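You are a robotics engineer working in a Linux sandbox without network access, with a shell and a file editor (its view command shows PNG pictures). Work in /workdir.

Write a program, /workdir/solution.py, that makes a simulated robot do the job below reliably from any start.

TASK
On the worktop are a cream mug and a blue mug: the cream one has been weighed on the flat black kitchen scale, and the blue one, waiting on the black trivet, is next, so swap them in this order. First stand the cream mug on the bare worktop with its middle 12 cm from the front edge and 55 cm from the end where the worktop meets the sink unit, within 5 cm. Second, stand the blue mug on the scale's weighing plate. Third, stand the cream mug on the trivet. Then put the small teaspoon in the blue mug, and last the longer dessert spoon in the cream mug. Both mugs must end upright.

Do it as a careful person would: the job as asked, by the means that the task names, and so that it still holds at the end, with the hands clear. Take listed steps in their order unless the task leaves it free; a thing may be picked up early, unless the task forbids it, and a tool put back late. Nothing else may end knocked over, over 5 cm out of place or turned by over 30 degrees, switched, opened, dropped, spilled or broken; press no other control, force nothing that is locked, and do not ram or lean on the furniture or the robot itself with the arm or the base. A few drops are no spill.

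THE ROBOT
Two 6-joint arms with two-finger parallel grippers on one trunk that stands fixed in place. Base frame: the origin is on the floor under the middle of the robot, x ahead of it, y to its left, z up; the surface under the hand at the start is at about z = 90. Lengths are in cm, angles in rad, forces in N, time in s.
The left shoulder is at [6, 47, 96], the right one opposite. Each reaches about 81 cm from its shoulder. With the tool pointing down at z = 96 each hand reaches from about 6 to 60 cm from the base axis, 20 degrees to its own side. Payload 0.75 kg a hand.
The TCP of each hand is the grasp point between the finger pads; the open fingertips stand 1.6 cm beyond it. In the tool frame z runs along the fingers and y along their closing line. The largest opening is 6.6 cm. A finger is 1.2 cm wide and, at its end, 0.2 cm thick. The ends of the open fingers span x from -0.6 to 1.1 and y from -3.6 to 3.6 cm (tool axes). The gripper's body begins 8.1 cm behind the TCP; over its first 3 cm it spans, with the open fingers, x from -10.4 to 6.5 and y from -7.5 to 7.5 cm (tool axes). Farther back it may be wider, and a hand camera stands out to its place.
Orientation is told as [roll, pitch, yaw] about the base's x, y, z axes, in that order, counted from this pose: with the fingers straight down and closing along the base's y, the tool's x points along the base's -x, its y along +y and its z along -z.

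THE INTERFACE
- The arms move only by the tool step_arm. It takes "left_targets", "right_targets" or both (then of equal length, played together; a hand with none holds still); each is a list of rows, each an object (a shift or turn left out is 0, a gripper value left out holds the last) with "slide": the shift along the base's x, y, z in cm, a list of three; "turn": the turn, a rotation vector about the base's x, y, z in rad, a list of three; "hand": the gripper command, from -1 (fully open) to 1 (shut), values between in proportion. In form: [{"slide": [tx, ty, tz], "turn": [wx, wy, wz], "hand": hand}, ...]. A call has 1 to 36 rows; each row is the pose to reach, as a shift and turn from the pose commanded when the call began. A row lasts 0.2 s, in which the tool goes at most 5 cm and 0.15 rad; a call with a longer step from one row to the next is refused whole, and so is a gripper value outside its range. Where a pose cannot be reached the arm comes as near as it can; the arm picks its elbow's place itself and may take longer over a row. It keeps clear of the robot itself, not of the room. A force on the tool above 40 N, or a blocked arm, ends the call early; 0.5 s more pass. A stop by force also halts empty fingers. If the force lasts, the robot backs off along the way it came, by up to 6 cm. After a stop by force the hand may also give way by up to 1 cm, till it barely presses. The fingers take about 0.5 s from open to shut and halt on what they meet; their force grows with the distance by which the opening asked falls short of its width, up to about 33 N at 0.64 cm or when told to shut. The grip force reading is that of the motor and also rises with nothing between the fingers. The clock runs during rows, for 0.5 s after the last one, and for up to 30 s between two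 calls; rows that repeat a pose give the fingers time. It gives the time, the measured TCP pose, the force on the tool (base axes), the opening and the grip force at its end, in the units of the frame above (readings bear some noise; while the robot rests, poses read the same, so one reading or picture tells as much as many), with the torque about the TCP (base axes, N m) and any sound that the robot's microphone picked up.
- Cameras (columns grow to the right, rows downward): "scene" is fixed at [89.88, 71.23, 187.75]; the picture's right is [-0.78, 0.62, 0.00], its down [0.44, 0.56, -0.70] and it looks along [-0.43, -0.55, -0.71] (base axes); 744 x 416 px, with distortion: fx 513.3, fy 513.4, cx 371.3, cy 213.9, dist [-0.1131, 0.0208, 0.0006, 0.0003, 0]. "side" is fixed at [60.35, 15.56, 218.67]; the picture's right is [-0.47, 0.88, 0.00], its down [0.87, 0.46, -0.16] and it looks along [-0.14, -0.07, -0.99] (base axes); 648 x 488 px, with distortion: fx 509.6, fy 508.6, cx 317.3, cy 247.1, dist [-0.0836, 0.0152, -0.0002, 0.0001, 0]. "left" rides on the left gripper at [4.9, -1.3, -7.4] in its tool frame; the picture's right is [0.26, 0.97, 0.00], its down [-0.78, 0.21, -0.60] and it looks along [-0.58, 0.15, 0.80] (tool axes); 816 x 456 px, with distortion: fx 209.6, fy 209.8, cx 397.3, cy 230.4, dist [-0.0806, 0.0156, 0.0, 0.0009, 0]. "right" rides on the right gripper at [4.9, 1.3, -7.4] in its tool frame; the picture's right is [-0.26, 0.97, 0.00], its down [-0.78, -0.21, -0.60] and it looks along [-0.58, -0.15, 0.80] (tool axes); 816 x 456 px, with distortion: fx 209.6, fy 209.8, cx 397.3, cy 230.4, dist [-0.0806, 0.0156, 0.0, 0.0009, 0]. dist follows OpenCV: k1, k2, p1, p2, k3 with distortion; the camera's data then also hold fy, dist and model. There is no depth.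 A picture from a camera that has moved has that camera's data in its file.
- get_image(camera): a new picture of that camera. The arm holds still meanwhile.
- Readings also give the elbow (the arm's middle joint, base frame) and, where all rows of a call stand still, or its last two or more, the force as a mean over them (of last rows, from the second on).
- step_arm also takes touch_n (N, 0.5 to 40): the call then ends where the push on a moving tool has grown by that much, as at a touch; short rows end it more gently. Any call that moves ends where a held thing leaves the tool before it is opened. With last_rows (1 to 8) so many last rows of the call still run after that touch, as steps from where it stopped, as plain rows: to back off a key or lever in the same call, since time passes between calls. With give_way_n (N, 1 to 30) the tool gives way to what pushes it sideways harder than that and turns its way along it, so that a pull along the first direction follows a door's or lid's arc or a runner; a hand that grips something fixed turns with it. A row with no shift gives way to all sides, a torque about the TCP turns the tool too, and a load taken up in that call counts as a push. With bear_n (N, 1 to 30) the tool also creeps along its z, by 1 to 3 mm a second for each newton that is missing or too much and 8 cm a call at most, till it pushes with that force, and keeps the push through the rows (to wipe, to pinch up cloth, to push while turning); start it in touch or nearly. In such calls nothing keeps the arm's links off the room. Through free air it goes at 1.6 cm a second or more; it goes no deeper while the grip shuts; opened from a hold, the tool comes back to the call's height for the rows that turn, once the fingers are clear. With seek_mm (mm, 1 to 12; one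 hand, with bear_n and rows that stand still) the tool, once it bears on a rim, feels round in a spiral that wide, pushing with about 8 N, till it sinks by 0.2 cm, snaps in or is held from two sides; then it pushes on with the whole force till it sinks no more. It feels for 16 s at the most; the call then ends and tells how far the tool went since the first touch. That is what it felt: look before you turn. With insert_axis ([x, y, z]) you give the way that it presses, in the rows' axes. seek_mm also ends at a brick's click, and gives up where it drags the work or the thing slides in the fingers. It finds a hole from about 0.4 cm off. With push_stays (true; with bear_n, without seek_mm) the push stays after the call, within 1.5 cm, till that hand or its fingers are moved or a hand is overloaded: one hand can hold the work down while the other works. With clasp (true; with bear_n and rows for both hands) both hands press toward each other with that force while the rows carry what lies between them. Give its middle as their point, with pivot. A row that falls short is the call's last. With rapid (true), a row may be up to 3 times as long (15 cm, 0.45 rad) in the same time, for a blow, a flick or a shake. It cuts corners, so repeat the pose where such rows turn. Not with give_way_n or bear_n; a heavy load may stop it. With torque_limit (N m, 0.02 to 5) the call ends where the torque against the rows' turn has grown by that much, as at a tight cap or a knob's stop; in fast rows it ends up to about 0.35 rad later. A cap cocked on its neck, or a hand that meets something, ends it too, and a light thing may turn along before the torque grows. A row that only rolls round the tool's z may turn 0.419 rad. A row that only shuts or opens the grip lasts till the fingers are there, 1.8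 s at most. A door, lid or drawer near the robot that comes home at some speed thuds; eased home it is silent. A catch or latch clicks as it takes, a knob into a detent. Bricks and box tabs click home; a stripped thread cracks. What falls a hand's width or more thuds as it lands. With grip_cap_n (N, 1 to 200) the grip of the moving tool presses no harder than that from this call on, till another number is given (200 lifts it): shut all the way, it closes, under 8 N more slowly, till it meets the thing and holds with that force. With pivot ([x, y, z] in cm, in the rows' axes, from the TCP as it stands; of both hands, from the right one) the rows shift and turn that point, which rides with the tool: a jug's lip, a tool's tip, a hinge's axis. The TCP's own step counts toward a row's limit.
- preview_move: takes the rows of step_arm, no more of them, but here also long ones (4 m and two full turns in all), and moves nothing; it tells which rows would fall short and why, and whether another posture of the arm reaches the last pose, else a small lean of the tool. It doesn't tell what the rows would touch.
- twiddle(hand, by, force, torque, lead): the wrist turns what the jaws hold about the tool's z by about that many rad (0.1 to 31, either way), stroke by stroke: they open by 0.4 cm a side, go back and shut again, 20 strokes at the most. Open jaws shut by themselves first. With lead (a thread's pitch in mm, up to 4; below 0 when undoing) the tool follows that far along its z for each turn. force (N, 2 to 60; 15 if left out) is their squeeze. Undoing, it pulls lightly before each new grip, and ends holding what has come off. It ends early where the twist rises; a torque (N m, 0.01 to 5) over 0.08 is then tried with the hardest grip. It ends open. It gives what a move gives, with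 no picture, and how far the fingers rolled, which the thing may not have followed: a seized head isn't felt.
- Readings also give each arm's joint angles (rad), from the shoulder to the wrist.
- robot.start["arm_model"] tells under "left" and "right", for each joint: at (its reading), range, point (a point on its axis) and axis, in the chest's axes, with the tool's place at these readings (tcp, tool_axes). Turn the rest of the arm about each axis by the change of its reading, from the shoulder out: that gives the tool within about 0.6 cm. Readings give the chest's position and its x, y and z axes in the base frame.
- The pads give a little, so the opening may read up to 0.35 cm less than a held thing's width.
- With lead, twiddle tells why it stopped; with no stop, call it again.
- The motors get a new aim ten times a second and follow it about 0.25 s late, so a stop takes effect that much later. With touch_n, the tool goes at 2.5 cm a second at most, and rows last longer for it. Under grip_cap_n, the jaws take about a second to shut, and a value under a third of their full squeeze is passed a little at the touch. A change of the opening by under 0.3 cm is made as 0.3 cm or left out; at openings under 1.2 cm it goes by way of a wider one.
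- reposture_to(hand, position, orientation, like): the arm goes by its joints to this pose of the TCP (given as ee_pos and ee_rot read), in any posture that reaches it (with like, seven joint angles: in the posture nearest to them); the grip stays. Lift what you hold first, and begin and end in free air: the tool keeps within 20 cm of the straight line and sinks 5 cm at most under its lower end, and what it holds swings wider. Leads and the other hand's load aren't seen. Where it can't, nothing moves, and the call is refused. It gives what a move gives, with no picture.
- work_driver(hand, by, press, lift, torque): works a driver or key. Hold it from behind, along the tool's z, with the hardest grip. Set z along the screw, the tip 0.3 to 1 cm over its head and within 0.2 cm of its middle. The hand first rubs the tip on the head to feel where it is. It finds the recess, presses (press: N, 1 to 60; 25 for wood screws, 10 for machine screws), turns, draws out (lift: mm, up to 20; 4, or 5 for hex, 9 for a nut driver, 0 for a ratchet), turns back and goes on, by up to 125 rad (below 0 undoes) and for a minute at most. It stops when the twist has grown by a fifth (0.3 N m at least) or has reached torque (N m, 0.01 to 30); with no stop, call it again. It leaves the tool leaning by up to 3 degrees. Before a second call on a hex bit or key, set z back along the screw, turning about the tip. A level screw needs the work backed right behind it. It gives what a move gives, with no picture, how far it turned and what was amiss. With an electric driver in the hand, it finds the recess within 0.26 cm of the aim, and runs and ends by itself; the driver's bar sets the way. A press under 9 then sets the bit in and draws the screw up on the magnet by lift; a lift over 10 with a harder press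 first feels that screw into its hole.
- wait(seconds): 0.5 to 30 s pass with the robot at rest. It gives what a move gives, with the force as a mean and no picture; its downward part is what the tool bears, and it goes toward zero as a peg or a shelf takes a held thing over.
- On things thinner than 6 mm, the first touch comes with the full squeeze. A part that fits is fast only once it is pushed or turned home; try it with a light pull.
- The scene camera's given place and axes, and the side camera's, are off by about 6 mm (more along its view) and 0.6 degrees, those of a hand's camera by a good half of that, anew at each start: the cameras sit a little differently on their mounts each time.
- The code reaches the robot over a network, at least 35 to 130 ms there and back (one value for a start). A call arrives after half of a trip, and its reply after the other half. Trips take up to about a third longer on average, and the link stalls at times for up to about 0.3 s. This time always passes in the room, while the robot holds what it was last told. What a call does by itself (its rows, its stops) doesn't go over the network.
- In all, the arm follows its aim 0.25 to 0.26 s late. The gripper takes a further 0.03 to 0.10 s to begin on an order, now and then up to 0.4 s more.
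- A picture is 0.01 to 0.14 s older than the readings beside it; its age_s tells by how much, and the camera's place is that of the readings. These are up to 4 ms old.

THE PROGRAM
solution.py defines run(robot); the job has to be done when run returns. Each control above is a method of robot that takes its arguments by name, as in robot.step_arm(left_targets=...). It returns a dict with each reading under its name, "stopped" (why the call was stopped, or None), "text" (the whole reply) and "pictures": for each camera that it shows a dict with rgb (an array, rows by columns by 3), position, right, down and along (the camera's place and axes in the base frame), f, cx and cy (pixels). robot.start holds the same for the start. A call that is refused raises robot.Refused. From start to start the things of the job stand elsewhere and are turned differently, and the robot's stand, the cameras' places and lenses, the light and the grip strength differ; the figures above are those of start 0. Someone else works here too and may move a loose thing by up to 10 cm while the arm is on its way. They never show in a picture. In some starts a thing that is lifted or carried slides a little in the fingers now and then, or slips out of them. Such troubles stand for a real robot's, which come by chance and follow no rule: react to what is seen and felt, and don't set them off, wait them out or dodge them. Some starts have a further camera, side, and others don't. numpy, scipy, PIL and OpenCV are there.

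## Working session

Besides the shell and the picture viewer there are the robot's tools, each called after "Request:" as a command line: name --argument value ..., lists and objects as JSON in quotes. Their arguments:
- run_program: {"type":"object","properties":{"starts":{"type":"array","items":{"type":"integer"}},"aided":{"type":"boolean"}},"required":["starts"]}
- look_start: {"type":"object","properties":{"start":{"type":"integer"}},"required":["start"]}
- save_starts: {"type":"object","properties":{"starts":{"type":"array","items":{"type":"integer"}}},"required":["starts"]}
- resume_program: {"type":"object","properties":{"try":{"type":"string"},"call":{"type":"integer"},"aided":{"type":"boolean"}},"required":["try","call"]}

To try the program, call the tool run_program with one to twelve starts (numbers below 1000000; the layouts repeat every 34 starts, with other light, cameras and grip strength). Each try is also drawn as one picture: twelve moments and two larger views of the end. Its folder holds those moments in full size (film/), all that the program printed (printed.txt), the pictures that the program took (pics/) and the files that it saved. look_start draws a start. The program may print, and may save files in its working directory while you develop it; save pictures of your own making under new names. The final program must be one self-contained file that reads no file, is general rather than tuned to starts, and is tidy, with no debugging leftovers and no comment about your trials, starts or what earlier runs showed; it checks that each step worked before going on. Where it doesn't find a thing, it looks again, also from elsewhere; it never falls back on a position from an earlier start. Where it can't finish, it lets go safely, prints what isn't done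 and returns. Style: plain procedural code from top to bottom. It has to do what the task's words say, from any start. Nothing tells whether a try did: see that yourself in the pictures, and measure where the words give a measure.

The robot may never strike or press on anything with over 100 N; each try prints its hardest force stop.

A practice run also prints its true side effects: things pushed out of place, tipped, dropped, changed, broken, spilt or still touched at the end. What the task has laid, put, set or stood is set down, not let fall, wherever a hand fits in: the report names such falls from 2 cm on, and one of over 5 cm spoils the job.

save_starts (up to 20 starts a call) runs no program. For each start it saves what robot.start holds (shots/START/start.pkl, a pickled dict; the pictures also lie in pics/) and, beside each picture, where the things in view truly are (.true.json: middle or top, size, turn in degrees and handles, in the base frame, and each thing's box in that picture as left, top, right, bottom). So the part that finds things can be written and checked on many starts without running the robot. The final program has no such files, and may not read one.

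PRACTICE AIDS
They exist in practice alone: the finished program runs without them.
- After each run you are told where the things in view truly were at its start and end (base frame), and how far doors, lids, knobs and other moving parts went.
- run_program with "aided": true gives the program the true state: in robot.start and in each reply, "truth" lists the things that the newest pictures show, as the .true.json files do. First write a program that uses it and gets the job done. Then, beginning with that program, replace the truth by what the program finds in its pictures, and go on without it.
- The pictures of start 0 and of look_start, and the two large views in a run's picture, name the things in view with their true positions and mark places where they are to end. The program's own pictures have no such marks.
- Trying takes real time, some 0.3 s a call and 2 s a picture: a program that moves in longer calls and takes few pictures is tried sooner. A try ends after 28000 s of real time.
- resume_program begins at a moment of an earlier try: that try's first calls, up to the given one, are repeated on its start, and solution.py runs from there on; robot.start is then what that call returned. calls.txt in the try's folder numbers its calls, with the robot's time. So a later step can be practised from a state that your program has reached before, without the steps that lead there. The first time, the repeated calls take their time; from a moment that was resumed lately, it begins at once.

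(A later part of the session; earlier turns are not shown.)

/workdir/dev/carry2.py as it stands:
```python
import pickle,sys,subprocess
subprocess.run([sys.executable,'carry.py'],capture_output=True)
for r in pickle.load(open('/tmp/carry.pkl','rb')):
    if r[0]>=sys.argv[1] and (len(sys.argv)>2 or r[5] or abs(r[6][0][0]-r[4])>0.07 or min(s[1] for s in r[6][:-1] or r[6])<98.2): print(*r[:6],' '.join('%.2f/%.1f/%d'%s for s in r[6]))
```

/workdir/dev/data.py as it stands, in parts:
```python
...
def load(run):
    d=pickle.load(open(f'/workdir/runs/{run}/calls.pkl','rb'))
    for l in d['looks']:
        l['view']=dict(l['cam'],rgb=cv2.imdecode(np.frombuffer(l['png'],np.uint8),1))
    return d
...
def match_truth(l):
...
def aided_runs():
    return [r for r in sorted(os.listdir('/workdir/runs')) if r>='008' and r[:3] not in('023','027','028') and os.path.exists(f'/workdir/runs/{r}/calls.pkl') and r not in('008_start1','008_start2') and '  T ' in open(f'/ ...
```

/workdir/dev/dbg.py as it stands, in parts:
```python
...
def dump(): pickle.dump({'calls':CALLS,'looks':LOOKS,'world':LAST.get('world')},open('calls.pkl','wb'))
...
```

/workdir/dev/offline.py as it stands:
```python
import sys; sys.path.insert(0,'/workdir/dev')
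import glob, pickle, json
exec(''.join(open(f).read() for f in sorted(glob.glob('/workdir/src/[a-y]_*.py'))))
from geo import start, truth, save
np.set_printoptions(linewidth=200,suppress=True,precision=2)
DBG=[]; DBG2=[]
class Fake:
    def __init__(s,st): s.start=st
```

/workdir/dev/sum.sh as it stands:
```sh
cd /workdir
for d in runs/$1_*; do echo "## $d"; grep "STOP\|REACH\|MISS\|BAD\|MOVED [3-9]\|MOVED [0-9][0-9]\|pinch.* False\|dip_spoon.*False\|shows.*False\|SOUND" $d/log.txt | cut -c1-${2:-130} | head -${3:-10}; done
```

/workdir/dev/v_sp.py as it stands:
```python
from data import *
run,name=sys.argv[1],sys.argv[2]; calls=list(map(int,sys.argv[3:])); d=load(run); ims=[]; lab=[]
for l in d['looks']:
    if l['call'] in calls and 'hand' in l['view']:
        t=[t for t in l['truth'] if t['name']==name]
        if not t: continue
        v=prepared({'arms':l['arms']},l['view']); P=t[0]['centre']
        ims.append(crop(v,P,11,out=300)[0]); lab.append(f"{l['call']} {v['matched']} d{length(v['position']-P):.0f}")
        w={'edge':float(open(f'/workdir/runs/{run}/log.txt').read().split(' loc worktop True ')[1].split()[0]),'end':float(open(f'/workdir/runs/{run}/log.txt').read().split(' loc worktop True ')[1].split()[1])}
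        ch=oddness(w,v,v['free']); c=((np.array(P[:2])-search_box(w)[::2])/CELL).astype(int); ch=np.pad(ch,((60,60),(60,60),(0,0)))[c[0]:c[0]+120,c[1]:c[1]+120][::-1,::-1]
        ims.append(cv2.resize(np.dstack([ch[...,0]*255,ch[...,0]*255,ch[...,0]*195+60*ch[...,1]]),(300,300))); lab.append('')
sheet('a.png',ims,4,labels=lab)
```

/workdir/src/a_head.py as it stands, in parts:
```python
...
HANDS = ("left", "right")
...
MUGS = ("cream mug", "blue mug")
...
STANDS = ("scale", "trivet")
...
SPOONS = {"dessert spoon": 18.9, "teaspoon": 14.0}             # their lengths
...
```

Request:
run_program --starts '[16,164,165,166,167,168,169,170,171,172,173,174]' --aided true

```text
start 16: the program ran to its end; ended at 303 s after 189 calls; force stops 0; side effects: none; picture: runs/030_start16/film.png
truly, at the start (base frame, cm): mug middle [49.8, 8.1, 96.5], turned -90.0 degrees; clear worktop end top [55.0, 24.0, 90.0], turned -90.0 degrees; mug middle [50.0, -9.9, 96.5], turned -90.0 degrees; kitchen scale pan top [49.8, 9.9, 91.8], turned -90.0 degrees; trivet top [50.0, -8.1, 91.8], turned -90.0 degrees; teaspoon middle [38.1, 27.0, 90.7], turned -163.0 degrees; spoon middle [33.2, -31.1, 90.9], turned -169.0 degrees; new carbon filter middle [63.0, -55.0, 90.3], its own corners [[45.1, -29.0, 90.4], [45.2, -81.2, 90.4], [80.9, -81.2, 90.4], [81.0, -28.9, 90.4]], 100% lying open; top drawer unit drawer middle [45.7, -57.7, 77.8], slid to 0.0 (shut 0.0, open 47.5); new grease filter middle [63.0, -55.0, 90.1], its own corners [[45.1, -29.0, 90.1], [45.2, -81.2, 90.1], [80.9, -81.2, 90.1], [80.9, -28.9, 90.1]], 100% lying open
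truly, at the end (base frame, cm): mug middle [49.0, -9.0, 96.5], turned -136.0 degrees; clear worktop end top [55.0, 24.0, 90.0], turned -90.0 degrees; mug middle [49.0, 6.7, 96.5], turned -68.0 degrees; kitchen scale pan top [49.8, 9.9, 91.8], turned -90.0 degrees; trivet top [50.0, -8.1, 91.8], turned -90.0 degrees; teaspoon middle [50.1, 6.4, 99.2], turned 148.0 degrees; spoon middle [52.3, -5.9, 100.0], turned -134.0 degrees; new carbon filter middle [63.0, -55.0, 90.3], its own corners [[45.1, -29.0, 90.4], [45.2, -81.2, 90.4], [80.9, -81.2, 90.4], [81.0, -28.9, 90.4]], 100% lying open; new grease filter middle [63.0, -55.0, 90.1], its own corners [[45.1, -29.0, 90.1], [45.2, -81.2, 90.1], [80.9, -81.2, 90.1], [80.9, -28.9, 90.1]], 100% lying open; top drawer unit drawer middle [45.7, -57.7, 77.8], slid to 0.0 (shut 0.0, open 47.5)
truly, parts that move: top drawer unit drawer slides from 0 (shut) to 475 (open) mm: 0 at the start, 0 to 0 on the way, 0 at the end; kitchen scale tare button slides from 0 (shut) to 2 (open) mm: -0 at the start, -0 to -0 on the way, -0 at the end

start 164: the program ran to its end; ended at 261 s after 158 calls; force stops 0; side effects: none; picture: runs/030_start164/film.png
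truly, at the start (base frame, cm): mug middle [49.8, -1.0, 96.5], turned -90.0 degrees; clear worktop end top [55.0, 14.0, 90.0], turned -90.0 degrees; mug middle [50.0, -19.0, 96.5], turned -90.0 degrees; kitchen scale pan top [49.8, 0.8, 91.8], turned -90.0 degrees; trivet top [50.0, -17.2, 91.8], turned -90.0 degrees; teaspoon middle [31.7, 23.2, 90.7], turned -123.0 degrees; spoon middle [28.6, -34.2, 90.9], turned 78.0 degrees; kitchen scale tare button middle [39.4, -4.7, 91.9], slid to -0.0 (shut 0.0, open 0.2); trivet middle [50.0, -17.2, 90.9], turned -90.0 degrees; kitchen scale middle [48.0, 0.8, 90.9], turned -90.0 degrees
truly, at the end (base frame, cm): mug middle [49.7, -18.3, 96.5], turned -127.0 degrees; clear worktop end top [55.0, 14.0, 90.0], turned -90.0 degrees; mug middle [50.9, -0.2, 96.5], turned -73.0 degrees; kitchen scale pan top [49.8, 0.8, 91.8], turned -90.0 degrees; trivet top [50.0, -17.2, 91.8], turned -90.0 degrees; teaspoon middle [52.0, -0.3, 99.0], turned 132.0 degrees; spoon middle [52.9, -15.3, 100.1], turned -142.0 degrees; trivet middle [50.0, -17.2, 90.9], turned -90.0 degrees; new carbon filter middle [63.0, -65.0, 90.3], its own corners [[45.1, -39.0, 90.4], [45.2, -91.2, 90.4], [80.9, -91.2, 90.4], [81.0, -38.9, 90.4]], 100% lying open; new grease filter middle [63.0, -65.0, 90.1], its own corners [[45.1, -39.0, 90.1], [45.2, -91.2, 90.1], [80.9, -91.2, 90.1], [80.9, -38.9, 90.1]], 100% lying open
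truly, parts that move: kitchen scale tare button slides from 0 (shut) to 2 (open) mm: -0 at the start, -0 to -0 on the way, -0 at the end

start 165: the program ran to its end; ended at 293 s after 175 calls; force stops 0; side effects: none; picture: runs/030_start165/film.png
truly, at the start (base frame, cm): mug middle [49.8, 4.2, 96.5], turned -90.0 degrees; clear worktop end top [55.0, 24.0, 90.0], turned -90.0 degrees; mug middle [50.0, -13.8, 96.5], turned -90.0 degrees; kitchen scale pan top [49.8, 6.0, 91.8], turned -90.0 degrees; trivet top [50.0, -12.0, 91.8], turned -90.0 degrees; teaspoon middle [39.6, 22.7, 90.7], turned -2.0 degrees; spoon middle [27.6, -27.9, 90.9], turned -131.0 degrees; kitchen scale tare button middle [39.4, 0.5, 91.9], slid to -0.0 (shut 0.0, open 0.2); trivet middle [50.0, -12.0, 90.9], turned -90.0 degrees; kitchen scale middle [48.0, 6.0, 90.9], turned -90.0 degrees
truly, at the end (base frame, cm): mug middle [49.6, -13.6, 96.5], turned -121.0 degrees; clear worktop end top [55.0, 24.0, 90.0], turned -90.0 degrees; mug middle [49.1, 2.9, 96.5], turned -77.0 degrees; kitchen scale pan top [49.8, 6.0, 91.8], turned -90.0 degrees; trivet top [50.0, -12.0, 91.8], turned -90.0 degrees; teaspoon middle [50.3, 2.8, 99.0], turned 135.0 degrees; spoon middle [52.8, -10.6, 100.1], turned -143.0 degrees; new carbon filter middle [63.0, -55.0, 90.3], its own corners [[45.1, -29.0, 90.4], [45.2, -81.2, 90.4], [80.9, -81.2, 90.4], [81.0, -28.9, 90.4]], 100% lying open; new grease filter middle [63.0, -55.0, 90.1], its own corners [[45.1, -29.0, 90.1], [45.2, -81.2, 90.1], [80.9, -81.2, 90.1], [80.9, -28.9, 90.1]], 100% lying open; top drawer unit drawer middle [45.7, -57.7, 77.8], slid to 0.0 (shut 0.0, open 47.5)
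truly, parts that move: kitchen scale tare button slides from 0 (shut) to 2 (open) mm: -0 at the start, -0 to -0 on the way, -0 at the end; top drawer unit drawer slides from 0 (shut) to 475 (open) mm: 0 at the start, 0 to 0 on the way, 0 at the end; left pan cupboard door turns from 0 (shut) to 94 (open) degrees: 0 at the start, 0 to 0 on the way, 0 at the end; right pan cupboard door turns from 0 (shut) to 94 (open) degrees: 0 at the start, 0 to 0 on the way, 0 at the end

start 166: the program ran to its end; ended at 266 s after 159 calls; force stops 0; side effects: none; picture: runs/030_start166/film.png
truly, at the start (base frame, cm): mug middle [54.8, -5.8, 96.5], turned -90.0 degrees; clear worktop end top [60.0, 9.0, 90.0], turned -90.0 degrees; mug middle [55.0, -23.8, 96.5], turned -90.0 degrees; kitchen scale pan top [54.8, -4.0, 91.8], turned -90.0 degrees; trivet top [55.0, -22.0, 91.8], turned -90.0 degrees; teaspoon middle [33.4, 4.0, 90.7], turned 178.0 degrees; spoon middle [32.2, -34.2, 90.9], turned 72.0 degrees; kitchen scale tare button middle [44.4, -9.5, 91.9], slid to -0.0 (shut 0.0, open 0.2); trivet middle [55.0, -22.0, 90.9], turned -90.0 degrees; kitchen scale middle [53.0, -4.0, 90.9], turned -90.0 degrees
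truly, at the end (base frame, cm): mug middle [55.4, -23.5, 96.5], turned -90.0 degrees; clear worktop end top [60.0, 9.0, 90.0], turned -90.0 degrees; mug middle [56.2, -5.1, 96.5], turned -53.0 degrees; kitchen scale pan top [54.8, -4.0, 91.8], turned -90.0 degrees; trivet top [55.0, -22.0, 91.8], turned -90.0 degrees; teaspoon middle [56.8, -5.4, 99.0], turned 130.0 degrees; spoon middle [57.9, -20.8, 100.1], turned -153.0 degrees; trivet middle [55.0, -22.0, 90.9], turned -90.0 degrees
truly, parts that move: kitchen scale tare button slides from 0 (shut) to 2 (open) mm: -0 at the start, -0 to -0 on the way, -0 at the end

start 167: the program ran to its end; ended at 342 s after 212 calls; force stops 0; side effects: none; picture: runs/030_start167/film.png
truly, at the start (base frame, cm): mug middle [49.8, -4.8, 96.5], turned -90.0 degrees; clear worktop end top [55.0, 14.0, 90.0], turned -90.0 degrees; mug middle [50.0, -22.8, 96.5], turned -90.0 degrees; kitchen scale pan top [49.8, -3.0, 91.8], turned -90.0 degrees; trivet top [50.0, -21.0, 91.8], turned -90.0 degrees; teaspoon middle [26.5, 11.5, 90.7], turned 110.0 degrees; spoon middle [27.6, -23.6, 90.9], turned 89.0 degrees; kitchen scale tare button middle [39.4, -8.5, 91.9], slid to -0.0 (shut 0.0, open 0.2); trivet middle [50.0, -21.0, 90.9], turned -90.0 degrees; kitchen scale middle [48.0, -3.0, 90.9], turned -90.0 degrees
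truly, at the end (base frame, cm): mug middle [50.6, -22.5, 96.5], turned -91.0 degrees; clear worktop end top [55.0, 14.0, 90.0], turned -90.0 degrees; mug middle [50.6, -4.8, 96.5], turned -76.0 degrees; kitchen scale pan top [49.8, -3.0, 91.8], turned -90.0 degrees; trivet top [50.0, -21.0, 91.8], turned -90.0 degrees; teaspoon middle [51.9, -4.7, 99.0], turned 127.0 degrees; spoon middle [52.8, -19.2, 100.1], turned -150.0 degrees; trivet middle [50.0, -21.0, 90.9], turned -90.0 degrees; new carbon filter middle [63.0, -65.0, 90.3], its own corners [[45.1, -39.0, 90.4], [45.2, -91.2, 90.4], [80.9, -91.2, 90.4], [81.0, -38.9, 90.4]], 100% lying open; new grease filter middle [63.0, -65.0, 90.1], its own corners [[45.1, -39.0, 90.1], [45.2, -91.2, 90.1], [80.9, -91.2, 90.1], [80.9, -38.9, 90.1]], 100% lying open
truly, parts that move: kitchen scale tare button slides from 0 (shut) to 2 (open) mm: -0 at the start, -0 to -0 on the way, -0 at the end; right pan cupboard door turns from 0 (shut) to 94 (open) degrees: 0 at the start, 0 to 0 on the way, 0 at the end

start 168: the program ran to its end; ended at 336 s after 211 calls; force stops 0; side effects: none; picture: runs/030_start168/film.png
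truly, at the start (base frame, cm): mug middle [54.8, 8.8, 96.5], turned -90.0 degrees; clear worktop end top [60.0, 29.0, 90.0], turned -90.0 degrees; mug middle [55.0, -9.2, 96.5], turned -90.0 degrees; kitchen scale pan top [54.8, 10.6, 91.8], turned -90.0 degrees; trivet top [55.0, -7.4, 91.8], turned -90.0 degrees; teaspoon middle [37.6, 25.4, 90.7], turned -167.0 degrees; spoon middle [35.7, -29.4, 90.9], turned -106.0 degrees; top drawer unit drawer middle [50.7, -52.7, 77.8], slid to 0.0 (shut 0.0, open 47.5)
truly, at the end (base frame, cm): mug middle [54.9, -8.6, 96.5], turned -115.0 degrees; clear worktop end top [60.0, 29.0, 90.0], turned -90.0 degrees; mug middle [57.1, 9.2, 96.5], turned -31.0 degrees; kitchen scale pan top [54.8, 10.6, 91.8], turned -90.0 degrees; trivet top [55.0, -7.4, 91.8], turned -90.0 degrees; teaspoon middle [57.7, 8.4, 99.2], turned 142.0 degrees; spoon middle [57.6, -5.1, 100.0], turned -131.0 degrees; top drawer unit drawer middle [50.7, -52.7, 77.8], slid to 0.0 (shut 0.0, open 47.5); new carbon filter middle [68.0, -50.0, 90.3], its own corners [[50.1, -24.0, 90.4], [50.2, -76.2, 90.4], [85.9, -76.2, 90.4], [86.0, -23.9, 90.4]], 100% lying open
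truly, parts that move: top drawer unit drawer slides from 0 (shut) to 475 (open) mm: 0 at the start, 0 to 0 on the way, 0 at the end; kitchen scale tare button slides from 0 (shut) to 2 (open) mm: -0 at the start, -0 to -0 on the way, -0 at the end

start 169: the program ran to its end; ended at 262 s after 154 calls; force stops 0; side effects: none; picture: runs/030_start169/film.png
truly, at the start (base frame, cm): mug middle [49.8, -7.5, 96.5], turned -90.0 degrees; clear worktop end top [55.0, 9.0, 90.0], turned -90.0 degrees; mug middle [50.0, -25.5, 96.5], turned -90.0 degrees; kitchen scale pan top [49.8, -5.7, 91.8], turned -90.0 degrees; trivet top [50.0, -23.7, 91.8], turned -90.0 degrees; teaspoon middle [29.3, 13.0, 90.7], turned -35.0 degrees; spoon middle [25.4, -43.5, 90.9], turned -92.0 degrees; kitchen scale tare button middle [39.4, -11.2, 91.9], slid to -0.0 (shut 0.0, open 0.2); trivet middle [50.0, -23.7, 90.9], turned -90.0 degrees; kitchen scale middle [48.0, -5.7, 90.9], turned -90.0 degrees
truly, at the end (base frame, cm): mug middle [50.4, -24.9, 96.5], turned -93.0 degrees; clear worktop end top [55.0, 9.0, 90.0], turned -90.0 degrees; mug middle [51.0, -7.0, 96.5], turned -70.0 degrees; kitchen scale pan top [49.8, -5.7, 91.8], turned -90.0 degrees; trivet top [50.0, -23.7, 91.8], turned -90.0 degrees; teaspoon middle [52.0, -6.9, 98.9], turned 132.0 degrees; spoon middle [52.8, -21.9, 100.0], turned -155.0 degrees; trivet middle [50.0, -23.7, 90.9], turned -90.0 degrees; kitchen scale tare button middle [39.4, -11.2, 91.9], slid to -0.0 (shut 0.0, open 0.2)
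truly, parts that move: kitchen scale tare button slides from 0 (shut) to 2 (open) mm: -0 at the start, -0 to -0 on the way, -0 at the end; top drawer unit drawer slides from 0 (shut) to 475 (open) mm: 0 at the start, 0 to 0 on the way, 0 at the end

start 170: the program ran to its end; ended at 248 s after 154 calls; force stops 0; side effects: none; picture: runs/030_start170/film.png
truly, at the start (base frame, cm): mug middle [49.8, 9.3, 96.5], turned -90.0 degrees; clear worktop end top [55.0, 24.0, 90.0], turned -90.0 degrees; mug middle [50.0, -8.7, 96.5], turned -90.0 degrees; kitchen scale pan top [49.8, 11.1, 91.8], turned -90.0 degrees; trivet top [50.0, -6.9, 91.8], turned -90.0 degrees; teaspoon middle [28.8, 25.0, 90.7], turned 156.0 degrees; spoon middle [29.9, -18.7, 90.9], turned 174.0 degrees; new carbon filter middle [63.0, -55.0, 90.3], its own corners [[45.1, -29.0, 90.4], [45.2, -81.2, 90.4], [80.9, -81.2, 90.4], [81.0, -28.9, 90.4]], 100% lying open; top drawer unit drawer middle [45.7, -57.7, 77.8], slid to 0.0 (shut 0.0, open 47.5); new grease filter middle [63.0, -55.0, 90.1], its own corners [[45.1, -29.0, 90.1], [45.2, -81.2, 90.1], [80.9, -81.2, 90.1], [80.9, -28.9, 90.1]], 100% lying open
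truly, at the end (base frame, cm): mug middle [49.4, -8.1, 96.5], turned -127.0 degrees; clear worktop end top [55.0, 24.0, 90.0], turned -90.0 degrees; mug middle [52.6, 8.5, 96.5], turned -69.0 degrees; kitchen scale pan top [49.8, 11.1, 91.8], turned -90.0 degrees; trivet top [50.0, -6.9, 91.8], turned -90.0 degrees; teaspoon middle [53.8, 8.8, 99.0], turned 140.0 degrees; spoon middle [52.6, -4.9, 100.1], turned -137.0 degrees; new carbon filter middle [63.0, -55.0, 90.3], its own corners [[45.1, -29.0, 90.4], [45.2, -81.2, 90.4], [80.9, -81.2, 90.4], [81.0, -28.9, 90.4]], 100% lying open; new grease filter middle [63.0, -55.0, 90.1], its own corners [[45.1, -29.0, 90.1], [45.2, -81.2, 90.1], [80.9, -81.2, 90.1], [80.9, -28.9, 90.1]], 100% lying open
truly, parts that move: top drawer unit drawer slides from 0 (shut) to 475 (open) mm: 0 at the start, 0 to 0 on the way, 0 at the end; kitchen scale tare button slides from 0 (shut) to 2 (open) mm: -0 at the start, -0 to -0 on the way, -0 at the end

start 171: the program ran to its end; ended at 283 s after 175 calls; force stops 0; side effects: none; picture: runs/030_start171/film.png
truly, at the start (base frame, cm): mug middle [49.8, 5.3, 96.5], turned -90.0 degrees; clear worktop end top [55.0, 24.0, 90.0], turned -90.0 degrees; mug middle [50.0, -12.7, 96.5], turned -90.0 degrees; kitchen scale pan top [49.8, 7.1, 91.8], turned -90.0 degrees; trivet top [50.0, -10.9, 91.8], turned -90.0 degrees; teaspoon middle [27.0, 21.6, 90.7], turned 73.0 degrees; spoon middle [28.1, -17.9, 90.9], turned -112.0 degrees; kitchen scale tare button middle [39.4, 1.6, 91.9], slid to -0.0 (shut 0.0, open 0.2); trivet middle [50.0, -10.9, 90.9], turned -90.0 degrees; kitchen scale middle [48.0, 7.1, 90.9], turned -90.0 degrees
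truly, at the end (base frame, cm): mug middle [50.6, -10.9, 96.5], turned -99.0 degrees; clear worktop end top [55.0, 24.0, 90.0], turned -90.0 degrees; mug middle [49.4, 4.6, 96.5], turned -69.0 degrees; kitchen scale pan top [49.8, 7.1, 91.8], turned -90.0 degrees; trivet top [50.0, -10.9, 91.8], turned -90.0 degrees; teaspoon middle [50.5, 4.4, 99.1], turned 135.0 degrees; spoon middle [53.1, -7.7, 100.1], turned -139.0 degrees; new carbon filter middle [63.0, -55.0, 90.3], its own corners [[45.1, -29.0, 90.4], [45.2, -81.2, 90.4], [80.9, -81.2, 90.4], [81.0, -28.9, 90.4]], 100% lying open; new grease filter middle [63.0, -55.0, 90.1], its own corners [[45.1, -29.0, 90.1], [45.2, -81.2, 90.1], [80.9, -81.2, 90.1], [80.9, -28.9, 90.1]], 100% lying open; top drawer unit drawer middle [45.7, -57.7, 77.8], slid to 0.0 (shut 0.0, open 47.5)
truly, parts that move: kitchen scale tare button slides from 0 (shut) to 2 (open) mm: -0 at the start, -0 to -0 on the way, -0 at the end; top drawer unit drawer slides from 0 (shut) to 475 (open) mm: 0 at the start, 0 to 0 on the way, 0 at the end

start 172: the program ran to its end; ended at 255 s after 156 calls; force stops 0; side effects: none; picture: runs/030_start172/film.png
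truly, at the start (base frame, cm): mug middle [54.8, -1.6, 96.5], turned -90.0 degrees; clear worktop end top [60.0, 4.0, 90.0], turned -90.0 degrees; mug middle [55.0, -19.6, 96.5], turned -90.0 degrees; kitchen scale pan top [54.8, 0.2, 91.8], turned -90.0 degrees; trivet top [55.0, -17.8, 91.8], turned -90.0 degrees; teaspoon middle [31.9, 21.0, 90.7], turned 132.0 degrees; spoon middle [34.3, -38.4, 90.9], turned 27.0 degrees; kitchen scale tare button middle [44.4, -5.3, 91.9], slid to -0.0 (shut 0.0, open 0.2); trivet middle [55.0, -17.8, 90.9], turned -90.0 degrees; kitchen scale middle [53.0, 0.2, 90.9], turned -90.0 degrees
truly, at the end (base frame, cm): mug middle [55.9, -18.9, 96.5], turned -89.0 degrees; clear worktop end top [60.0, 4.0, 90.0], turned -90.0 degrees; mug middle [56.2, 0.2, 96.5], turned -46.0 degrees; kitchen scale pan top [54.8, 0.2, 91.8], turned -90.0 degrees; trivet top [55.0, -17.8, 91.8], turned -90.0 degrees; teaspoon middle [56.5, -0.3, 99.0], turned 139.0 degrees; spoon middle [58.4, -16.0, 100.1], turned -144.0 degrees
truly, parts that move: kitchen scale tare button slides from 0 (shut) to 2 (open) mm: -0 at the start, -0 to -0 on the way, -0 at the end; left pan cupboard door turns from 0 (shut) to 94 (open) degrees: 0 at the start, 0 to 0 on the way, 0 at the end

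start 173: the program ran to its end; ended at 379 s after 242 calls; force stops 0; side effects: none; picture: runs/030_start173/film.png
truly, at the start (base frame, cm): mug middle [54.8, 2.6, 96.5], turned -90.0 degrees; clear worktop end top [60.0, 9.0, 90.0], turned -90.0 degrees; mug middle [55.0, -15.4, 96.5], turned -90.0 degrees; kitchen scale pan top [54.8, 4.4, 91.8], turned -90.0 degrees; trivet top [55.0, -13.6, 91.8], turned -90.0 degrees; teaspoon middle [39.3, 21.4, 90.7], turned -87.0 degrees; spoon middle [35.5, -28.5, 90.9], turned -134.0 degrees
truly, at the end (base frame, cm): mug middle [54.9, -15.2, 96.5], turned -119.0 degrees; clear worktop end top [60.0, 9.0, 90.0], turned -90.0 degrees; mug middle [53.9, 1.5, 96.5], turned -72.0 degrees; kitchen scale pan top [54.8, 4.4, 91.8], turned -90.0 degrees; trivet top [55.0, -13.6, 91.8], turned -90.0 degrees; teaspoon middle [55.4, 1.3, 99.3], turned 138.0 degrees; spoon middle [58.0, -12.2, 100.0], turned -152.0 degrees
truly, parts that move: kitchen scale tare button slides from 0 (shut) to 2 (open) mm: -0 at the start, -0 to -0 on the way, -0 at the end

start 174: the program ran to its end; ended at 297 s after 186 calls; force stops 0; side effects: none; picture: runs/030_start174/film.png
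truly, at the start (base frame, cm): mug middle [49.8, 8.5, 96.5], turned -90.0 degrees; clear worktop end top [55.0, 14.0, 90.0], turned -90.0 degrees; mug middle [50.0, -9.5, 96.5], turned -90.0 degrees; kitchen scale pan top [49.8, 10.3, 91.8], turned -90.0 degrees; trivet top [50.0, -7.7, 91.8], turned -90.0 degrees; teaspoon middle [32.6, 28.8, 90.7], turned 128.0 degrees; spoon middle [28.4, -28.8, 90.9], turned 60.0 degrees
truly, at the end (base frame, cm): mug middle [50.0, -9.1, 96.5], turned -122.0 degrees; clear worktop end top [55.0, 14.0, 90.0], turned -90.0 degrees; mug middle [48.9, 7.0, 96.5], turned -72.0 degrees; kitchen scale pan top [49.8, 10.3, 91.8], turned -90.0 degrees; trivet top [50.0, -7.7, 91.8], turned -90.0 degrees; teaspoon middle [50.0, 7.0, 99.0], turned 140.0 degrees; spoon middle [53.0, -5.9, 100.1], turned -138.0 degrees; new carbon filter middle [63.0, -65.0, 90.3], its own corners [[45.1, -39.0, 90.4], [45.2, -91.2, 90.4], [80.9, -91.2, 90.4], [81.0, -38.9, 90.4]], 100% lying open; new grease filter middle [63.0, -65.0, 90.1], its own corners [[45.1, -39.0, 90.1], [45.2, -91.2, 90.1], [80.9, -91.2, 90.1], [80.9, -38.9, 90.1]], 100% lying open
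truly, parts that move: kitchen scale tare button slides from 0 (shut) to 2 (open) mm: -0 at the start, -0 to -0 on the way, -0 at the end
```

```bash
cd /workdir; sh dev/sum.sh 030 130 6; cd dev; python carry2.py 30; python carry.py | tail -n 5
```

```text
## runs/030_start16
 loc #4 teaspoon MISS rlrlff [ 0.08  0.   13.19] best [31.01 26.13 43.51 30.37] 4.1s
 loc #9 teaspoon MISS rr [ 0.65  1.   18.15] best [ 43.   -60.64  45.02 -42.6 ] 2.2s
 loc #15 teaspoon MISS ll [ 0.1   0.26 10.93] best [56.48 19.5  45.54 19.51] 2.0s
 loc #21 teaspoon MISS rr [ 0.21  1.   14.77] best [ 51.76 -19.38  37.8  -14.57] 1.6s
 loc #88 cream mug ok r [0.91 0.77 0.  ] at [30.6 13.7 90. ] -105 MOVED 8.6 err [-0.1 -0.1  0. ] 6 0.1s
 -> pinch_rim right cream mug False cpu 39
## runs/030_start164
## runs/030_start165
 -> pinch_handle right dessert spoon False cpu 33
 loc #141 dessert spoon ok rr [ 1.14  0.49 18.8 ] at [ 24.6 -31.1  90. ] 48 MOVED 4.7 err [-0.1  0.6  0. ] -1 1.0s
## runs/030_start166
## runs/030_start167
 -> pinch_handle left teaspoon False cpu 28
 loc #105 teaspoon MISS ll [ 0.08  0.25 14.77] best [37.56 26.72 22.8  26.42] 1.9s
 loc #109 teaspoon MISS ll [ 0.07  0.03 14.84] best [34.69  6.7  49.53  6.84] 1.7s
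 loc #114 teaspoon MISS ll [ 0.11  0.   18.56] best [38.52  7.75 57.01  6.19] 1.9s
 loc #120 teaspoon ok rr [ 0.83  1.   13.96] at [28.   9.4 90. ] -73 MOVED 9.6 err [0.  0.1 0.4] -3 0.5s
 -> dip_spoon left blue mug False cpu 39
## runs/030_start168
 loc #65 blue mug ok l [ 1.12  0.85 -0.08] at [ 35.3 -11.3  90. ] -65 MOVED 5.6 err [-0.3  1.   0. ] 2 0.1s
 -> pinch_rim left blue mug False cpu 24
 loc #68 blue mug ok lff [ 1.03  0.77 -0.02] at [ 35.9 -14.8  90. ] -70 MOVED 3.5 err [-0.2 -0.1  0. ] -3 0.3s
   STOP 171 stopped in row 5 (right hand): the held thing left the tool; the commanded pose is now the measured one
 -> dip_spoon right cream mug False cpu 42
## runs/030_start169
## runs/030_start170
## runs/030_start171
 -> pinch_handle right dessert spoon False cpu 37
 loc #141 dessert spoon ok rr [ 1.33  1.   19.11] at [ 27.8 -31.   90. ] 64 MOVED 5.5 err [0.2 0.3 0. ] 1 0.5s
## runs/030_start172
## runs/030_start173
 -> dip_spoon right cream mug False cpu 34
 -> pinch_handle right dessert spoon False cpu 36
 loc #158 dessert spoon MISS rr [ 0.13  0.18 11.96] best [ 54.89 -23.81  43.21 -21.23] 1.3s
 loc #163 dessert spoon MISS rr [ 0.09  1.   12.95] best [ 52.21 -23.98  65.15 -23.72] 1.1s
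 loc #168 dessert spoon MISS rr [ 0.23  0.05 14.42] best [ 35.82 -36.48  46.26 -26.54] 1.0s
 loc #173 dessert spoon ok rr [ 0.88  1.   16.93] at [ 36.2 -37.6  90. ] 43 MOVED 6.9 err [ 0.3 -0.5  0.5] 3 0.8s
## runs/030_start174
 loc #62 cream mug ok r [0.88 0.62 0.  ] at [31.  -8.9 90. ] -105 MOVED 5.3 err [-0.  -0.2  0. ] 4 0.1s
 -> pinch_rim right cream mug False cpu 21
 loc #65 cream mug ok rff [0.89 0.68 0.  ] at [ 28.  -12.2  90. ] -110 MOVED 4.5 err [-0.3 -0.3  0. ] 0 0.3s
 loc #95 teaspoon MISS ll [ 0.45  1.   13.83] best [22.97 36.57 20.38 22.98] 1.8s
 loc #99 teaspoon MISS ll [ 0.19  0.   19.85] best [25.1  26.95 36.57 10.74] 1.9s
 loc #104 teaspoon MISS ll [ 0.21  0.75 20.12] best [25.74 22.68 17.38 40.99] 1.8s
30/16 b 49 32.5 0.7 0 0.53/99.2/7 0.53/98.5/7 0.53/96.8/8
30/166 c 37 32.9 0.66 0 0.53/98.9/5 0.53/99.0/5 0.53/95.0/6
30/166 b 37 33.0 0.57 0 0.48/98.9/6 0.46/98.8/6 0.46/96.9/7
30/168 c 28 32.5 0.56 0 0.49/99.1/2 0.49/98.9/2 0.49/94.9/3
30/168 b 31 33.3 0.53 0 0.53/98.7/1 0.49/98.1/5 0.49/95.0/4
30/170 b 52 24.9 0.78 0 0.58/98.8/11 0.58/99.5/12 0.54/97.4/12
30/172 c 46 32.8 0.64 0 0.51/99.0/6 0.51/99.1/7 0.51/95.0/8
30/172 c 16 32.8 0.53 0 0.48/97.2/5 0.48/96.7/5 0.48/96.6/1
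30/174 b 52 33.4 0.72 0 0.64/98.9/3 0.60/98.5/3 0.60/96.7/4
0 21 88 w0 [0.37  0.495 0.62 ] dw [-0.22 -0.1   0.    0.  ] tilt [2. 5. 9.]
21 30 83 w0 [0.42 0.59 0.72] dw [-0.17 -0.1   0.    0.  ] tilt [ 2.  5. 10.]
30 40 74 w0 [0.47 0.65 0.76] dw [-0.25 -0.2  -0.03  0.03] tilt [ 3.   8.7 14. ]
40 47 35 w0 [0.52 0.63 0.78] dw [-0.22 -0.15 -0.03  0.  ] tilt [2. 6. 7.]
47 60 39 w0 [0.59 0.7  0.9 ] dw [-0.34 -0.28 -0.14  0.  ] tilt [ 5. 12. 14.]
```

```bash
cd /workdir; awk '/== stand_mug blue/{f=1} /== stand_mug cream mug trivet/{f=0} f' runs/030_start170/log.txt | grep -v "view" | cut -c1-170 | tail -n 22; for s in 167 173 174; do echo $s; grep "spoon" runs/030_start$s/log.txt | grep -v plan_spoon | cut -c1-140 | tail -n +3 | head -22; done
```

```text
  move l #41 x1 t=64.8 [ 52.5  -4.7 103.5] err [ 0.01  0.1  -0.15] [ 0.5 -0.3 -0.3] lag [  3. -44. -25.   6.  -3.   4.] w 0.58 F [-5.6, 7.4, -10.1]
 -> way_for_mug blue mug [([49.79, 10.93, 94.2 ])] cpu 18
      T 42 mug (51.8, 8.6, 99.5) -70.0 12
  move l #42 x1 t=68.5 [ 51.8  13.8 103.5] err [ 0.24 -0.14  0.49] [-0.1 -1.2  0.3] lag [ -1. -52.  -5.  -4.  -9.   8.] w 0.58 F [16.4, -12.5, -1.6]
 loc #45 scale ok lff [0.66] at [49.8 10.9 91.8] -0 err [-0.  -0.2  0. ] -0 0.1s
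      T 46 mug (51.8, 8.6, 97.4) -70.0 12
  move l #46 x1 t=71.5 [ 51.8  13.8 100.5] err [ 0.2  -0.03  1.15] [-0.1 -1.9  0.3] lag [ 5. -4. -1. -4. -4. 14.] w 0.54 F [1.6, -0.1, 7.9]
  ease [0.07 0.1  0.  ] F [-2.5, 3.2, -6.9]
      T 48 mug (52.6, 8.5, 96.5) -69.0 0
  move l #49 x1 t=75.8 [ 52.   13.8 106.2] err [-0.06  0.08 -0.42] [0.3 0.1 0.3] lag [  3. -39. -21.   9.   7. -12.] w 3.18 F [0.9, 0.1, -9.0]
  move l #51 x1 t=78.2 [ 48.8  16.1 108.7] err [-0.11  0.05 -0.16] [0.3 0.3 0.2] lag [  3. -35.  -5.   8.  -1. -11.] w 6.58 F [11.8, -9.0, 1.7]
 loc #54 scale ok lff [0.71] at [49.7 10.8 91.8] -1 err [-0.1 -0.3  0. ] -1 0.1s
 loc #54 trivet ok lff [0.63] at [50.1 -7.2 91.8] -14 err [ 0.1 -0.3  0. ] -0 0.1s
 loc #54 cream mug ok lff [0.71 0.41 0.  ] at [31.9  5.5 90. ] -105 err [-0.1 -0.2  0. ] 1 0.3s
 loc #54 blue mug ok lff [ 1.17  0.8  -0.  ] at [51.9 10.1 91.8] -70 MOVED 2.3 err [-0.1 -0.2  0. ] -1 0.3s
 -> stand_mug blue mug scale None cpu 21
== stand_mug blue mug scale 1.2
 loc #150 scale ok ff [0.81] at [49.8 10.9 91.8] -0 err [-0.  -0.2  0. ] -0 0.0s
 loc #150 trivet ok ff [0.62] at [50.  -7.2 91.8] -10 err [ 0.  -0.3  0. ] -0 0.1s
 loc #150 cream mug ok ff [0.98 0.63 0.  ] at [50.3 -6.8 91.8] -125 err [-0.2 -0.1  0. ] 2 0.2s
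 loc #150 blue mug ok ff [ 1.12  0.68 -0.  ] at [51.8 10.1 91.8] -70 err [-0.1 -0.1  0. ] -1 0.2s
 -> stand_mug blue mug scale None cpu 36
167
 loc #4 dessert spoon ok rlrlff [ 1.29  0.78 18.87] at [ 27.6 -14.2  90. ] -91 err [-0.1 -0.   0. ] 0 0.3s
 loc #4 teaspoon ok rlrlff [ 0.93  1.   14.11] at [24.3 18.  90. ] -70 err [ 0.2 -0.1  0. ] -0 2.0s
== put_spoon teaspoon blue mug
 loc #88 teaspoon ok ll [ 1.31  1.   14.28] at [24.2 18.1 90. ] -71 err [0.1 0.1 0. ] -1 0.5s
 loc #93 teaspoon ok l [ 1.44  1.   14.23] at [24.2 18.2 90. ] -70 err [0.1 0.1 0. ] -0 0.5s
      T 95 teaspoon (30.7, 2.8, 90.7) 109.0 5
      T 96 teaspoon (30.8, 2.9, 90.9) 110.0 18
      T 98 teaspoon (30.6, 2.7, 91.2) 112.0 52
      T 99 teaspoon (30.5, 2.8, 91.2) 110.0 44
      T 100 teaspoon (30.3, 2.7, 90.7) 110.0 18
 -> pinch_handle left teaspoon False cpu 28
 loc #105 teaspoon MISS ll [ 0.08  0.25 14.77] best [37.56 26.72 22.8  26.42] 1.9s
 loc #109 teaspoon MISS ll [ 0.07  0.03 14.84] best [34.69  6.7  49.53  6.84] 1.7s
 loc #114 teaspoon MISS ll [ 0.11  0.   18.56] best [38.52  7.75 57.01  6.19] 1.9s
 loc #120 teaspoon ok rr [ 0.83  1.   13.96] at [28.   9.4 90. ] -73 MOVED 9.6 err [0.  0.1 0.4] -3 0.5s
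 loc #126 teaspoon ok l [ 1.19  1.   13.99] at [28.1  9.3 90. ] -72 err [0.2 0.1 0.4] -2 0.2s
 -> pinch_handle left teaspoon True cpu 39
      T 132 teaspoon (30.3, 2.5, 92.7) 114.0 93
      T 133 teaspoon (30.3, 2.6, 93.2) 114.0 93
      T 134 teaspoon (30.3, 2.5, 91.0) 114.0 92
      T 136 teaspoon (29.4, 1.9, 90.7) 120.0 0
 -> dip_spoon left blue mug False cpu 39
173
 loc #4 dessert spoon ok rlrlff [ 1.21  1.   19.11] at [ 29.1 -35.6  90. ] 47 err [ 0.2 -0.3  0. ] 1 0.3s
 loc #4 teaspoon ok rlrlff [ 1.14  1.   14.05] at [39.8 14.2 90. ] 94 err [ 0.1 -0.2  0. ] 1 0.8s
== put_spoon teaspoon blue mug
 loc #91 teaspoon ok ll [ 1.1   1.   14.25] at [39.9 14.2 90. ] 95 err [ 0.3 -0.2  0. ] 2 0.4s
 loc #96 teaspoon ok l [ 1.16  1.   14.15] at [39.7 14.2 90. ] 93 err [ 0.1 -0.2  0. ] -0 0.5s
      T 101 teaspoon (39.5, 21.4, 90.7) -86.0 4
 -> pinch_handle left teaspoon True cpu 30
      T 102 teaspoon (39.6, 21.4, 93.7) -86.0 4
      T 103 teaspoon (39.6, 21.4, 104.2) -86.0 4
      T 105 teaspoon (46.4, 9.8, 110.8) 164.0 69
      T 106 teaspoon (47.6, 8.4, 111.1) 138.0 73
      T 107 teaspoon (54.5, 2.3, 112.1) 144.0 87
      T 111 teaspoon (54.6, 2.1, 112.0) 137.0 87
      T 112 teaspoon (54.6, 2.1, 100.0) 144.0 87
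      T 114 teaspoon (55.4, 1.3, 99.3) 138.0 77
 -> dip_spoon left blue mug True cpu 32
 -> spoon_is_in left blue mug True cpu 32
 -> put_spoon teaspoon blue mug None cpu 32
== put_spoon dessert spoon cream mug
 loc #124 dessert spoon ok rr [ 1.17  1.   19.11] at [ 29.  -35.7  90. ] 47 err [ 0.1 -0.4  0. ] 1 0.4s
 loc #129 dessert spoon ok r [ 1.33  1.   19.13] at [ 29.1 -35.5  90. ] 47 err [ 0.2 -0.2  0. ] 1 0.3s
 -> pinch_handle right dessert spoon True cpu 34
174
 loc #4 dessert spoon ok rlrlff [ 1.11  0.99 19.08] at [ 33.2 -20.7  90. ] -121 err [ 0.1 -0.1  0. ] -1 0.5s
 loc #4 teaspoon ok rlrlff [ 0.84  1.   14.04] at [28.2 34.4 90. ] -53 err [-0.1  0.1  0. ] -1 1.5s
== put_spoon teaspoon blue mug
 loc #95 teaspoon MISS ll [ 0.45  1.   13.83] best [22.97 36.57 20.38 22.98] 1.8s
 loc #99 teaspoon MISS ll [ 0.19  0.   19.85] best [25.1  26.95 36.57 10.74] 1.9s
 loc #104 teaspoon MISS ll [ 0.21  0.75 20.12] best [25.74 22.68 17.38 40.99] 1.8s
 loc #109 teaspoon MISS ll [ 0.15  0.   19.44] best [34.57 16.2  23.38 32.1 ] 1.9s
 loc #114 teaspoon MISS ll [ 0.16  0.   18.78] best [36.41 17.52 22.22 29.81] 1.9s
 loc #119 teaspoon ok ll [ 0.84  1.   13.99] at [28.3 34.3 90. ] -53 err [0. 0. 0.] -1 1.5s
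 loc #124 teaspoon ok l [ 0.77  1.   13.52] at [28.4 34.2 90. ] -53 err [ 0.1 -0.1  0. ] -1 0.4s
 -> pinch_handle left teaspoon True cpu 45
      T 130 teaspoon (32.9, 28.8, 93.8) 127.0 0
      T 131 teaspoon (32.9, 28.8, 104.0) 127.0 0
      T 132 teaspoon (32.9, 28.7, 104.1) 127.0 1
      T 133 teaspoon (42.3, 14.1, 111.9) 137.0 69
      T 134 teaspoon (49.1, 7.9, 111.9) 139.0 81
      T 139 teaspoon (49.0, 7.9, 99.7) 139.0 81
      T 141 teaspoon (50.0, 7.0, 99.0) 140.0 70
 -> dip_spoon left blue mug True cpu 46
 -> spoon_is_in left blue mug True cpu 47
 -> put_spoon teaspoon blue mug None cpu 47
== put_spoon dessert spoon cream mug
```

```bash
cd /workdir/dev; python v_sp.py 030_start174 teaspoon 93 95 97 99 102 104 117 119 124; cp ../v/a.png ../v/b.png; grep -h "loc #\(95\|105\|109\|114\|158\|163\|168\) " ../runs/030_start1{67,73}/log.txt | wc -l; awk '/== put_spoon dessert/{f=1} f' ../runs/030_start173/log.txt | grep -v "view\|move" | cut -c1-140 | sed -n 5,22p
```

```text
7
  ease [ 0. -0.  0.] F [-4.3, -3.5, 4.2]
  shut 0.81 28.9 F [-3.9, -2.4, 3.6]
 -> pinch_handle right dessert spoon True cpu 34
      T 135 spoon (36.0, -28.2, 91.0) -133.0 5
      T 136 spoon (36.0, -28.1, 90.9) -133.0 0
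 -> dip_spoon right cream mug False cpu 34
 loc #141 dessert spoon ok rr [ 1.21  1.   19.25] at [ 29.7 -35.4  90. ] 49 err [ 0.1 -0.4  0. ] 2 0.3s
 -> plan_spoon dessert spoon cream mug ('right', ([ 37.46, -26.52,  91.6 ]), ([ 0.,  0., -1.])) cpu 36
 loc #146 dessert spoon ok r [ 1.34  1.   18.9 ] at [ 29.8 -35.   90. ] 48 err [ 0.2 -0.   0. ] 1 0.3s
      T 148 spoon (43.1, -31.0, 90.9) -140.0 14
  ease [ 0.01 -0.01  0.  ] F [-2.3, -2.6, 3.7]
  shut 0.0 22.9 F [-2.2, -0.6, 2.8]
 -> pinch_handle right dessert spoon False cpu 36
 loc #158 dessert spoon MISS rr [ 0.13  0.18 11.96] best [ 54.89 -23.81  43.21 -21.23] 1.3s
 loc #163 dessert spoon MISS rr [ 0.09  1.   12.95] best [ 52.21 -23.98  65.15 -23.72] 1.1s
 loc #168 dessert spoon MISS rr [ 0.23  0.05 14.42] best [ 35.82 -36.48  46.26 -26.54] 1.0s
 loc #173 dessert spoon ok rr [ 0.88  1.   16.93] at [ 36.2 -37.6  90. ] 43 MOVED 6.9 err [ 0.3 -0.5  0.5] 3 0.8s
 -> plan_spoon dessert spoon cream mug ('right', ([ 44.83, -29.62,  91.6 ]), ([ 0.,  0., -1.])) cpu 44
```

View /workdir/v/b.png

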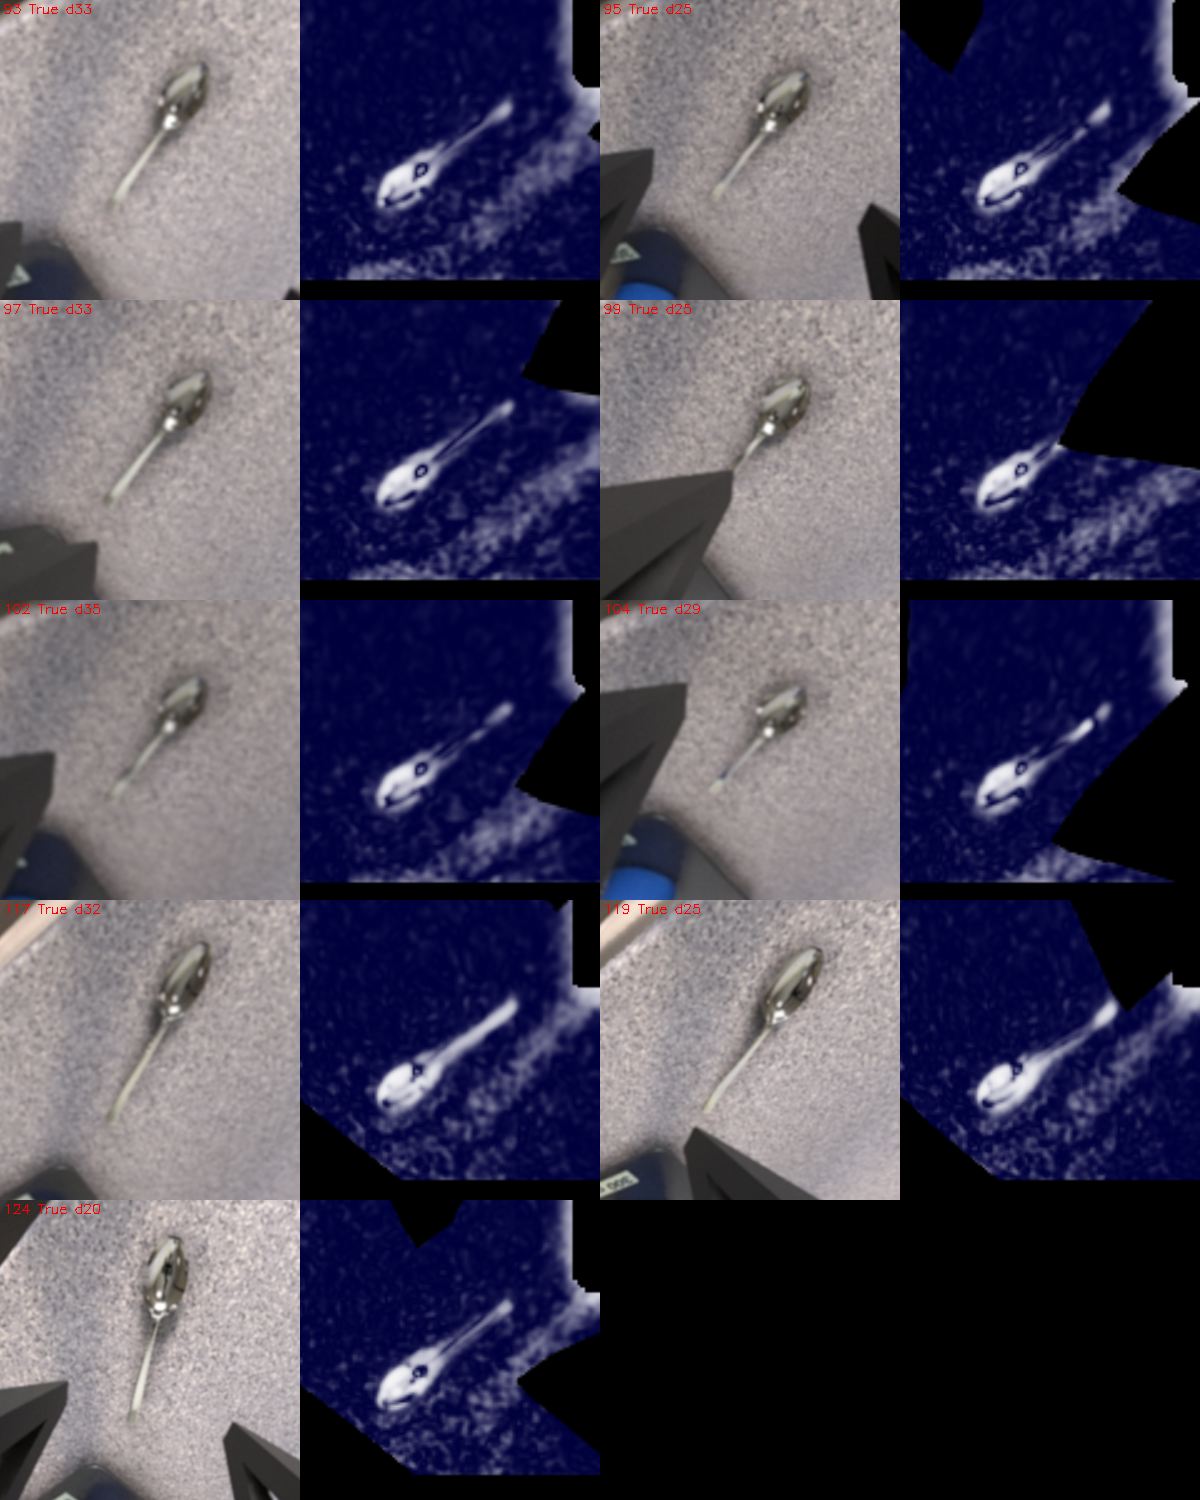

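```bash
cd /workdir/dev; cat > sp_add.py <<'E'
from data import *
S=pickle.load(open('/workdir/cache/spoons.pkl','rb')); S=[s for s in S if s['tag'][1]==0 or s['tag'][1]<=4]
def add(v,T,tag):
    sp={k:T[k] for k in SPOONS if k in T and T[k]['at'][2]<90.3}
    w={'edge':T['edge'],'end':T['end'],'things':{k:T[k] for k in MUGS+STANDS}}
    S.append(dict(tag=tag,png=cv2.imencode('.png',v['rgb'])[1].tobytes(),view={k:x for k,x in v.items() if k not in('rgb','colour','free')},arms=ARMS,world=w,spoons=sp))
for run in aided_runs():
    d=load(run); T=match_truth(d['looks'][0]); seen=set()
    for l in d['looks'][4:]:
        T.update(match_truth(l)); ARMS=l['arms']
        if l['name'] in HANDS and l['call']>4 and min(a['opening'] for a in ARMS.values())>6 and l['where'][0] in('search','pinch_handle','look_closely'):
            key=(l['name'],*np.round(l['view']['position']/3))
            if key in seen: continue
            seen.add(key); add(l['view'],T,(int(run.split('start')[1]),l['call']))
pickle.dump(S,open('/workdir/cache/spoons2.pkl','wb')); print(len(S))
E
time python sp_add.py
```

```text
1021
real	1m9.153s
user	1m4.649s
sys	0m3.000s
```

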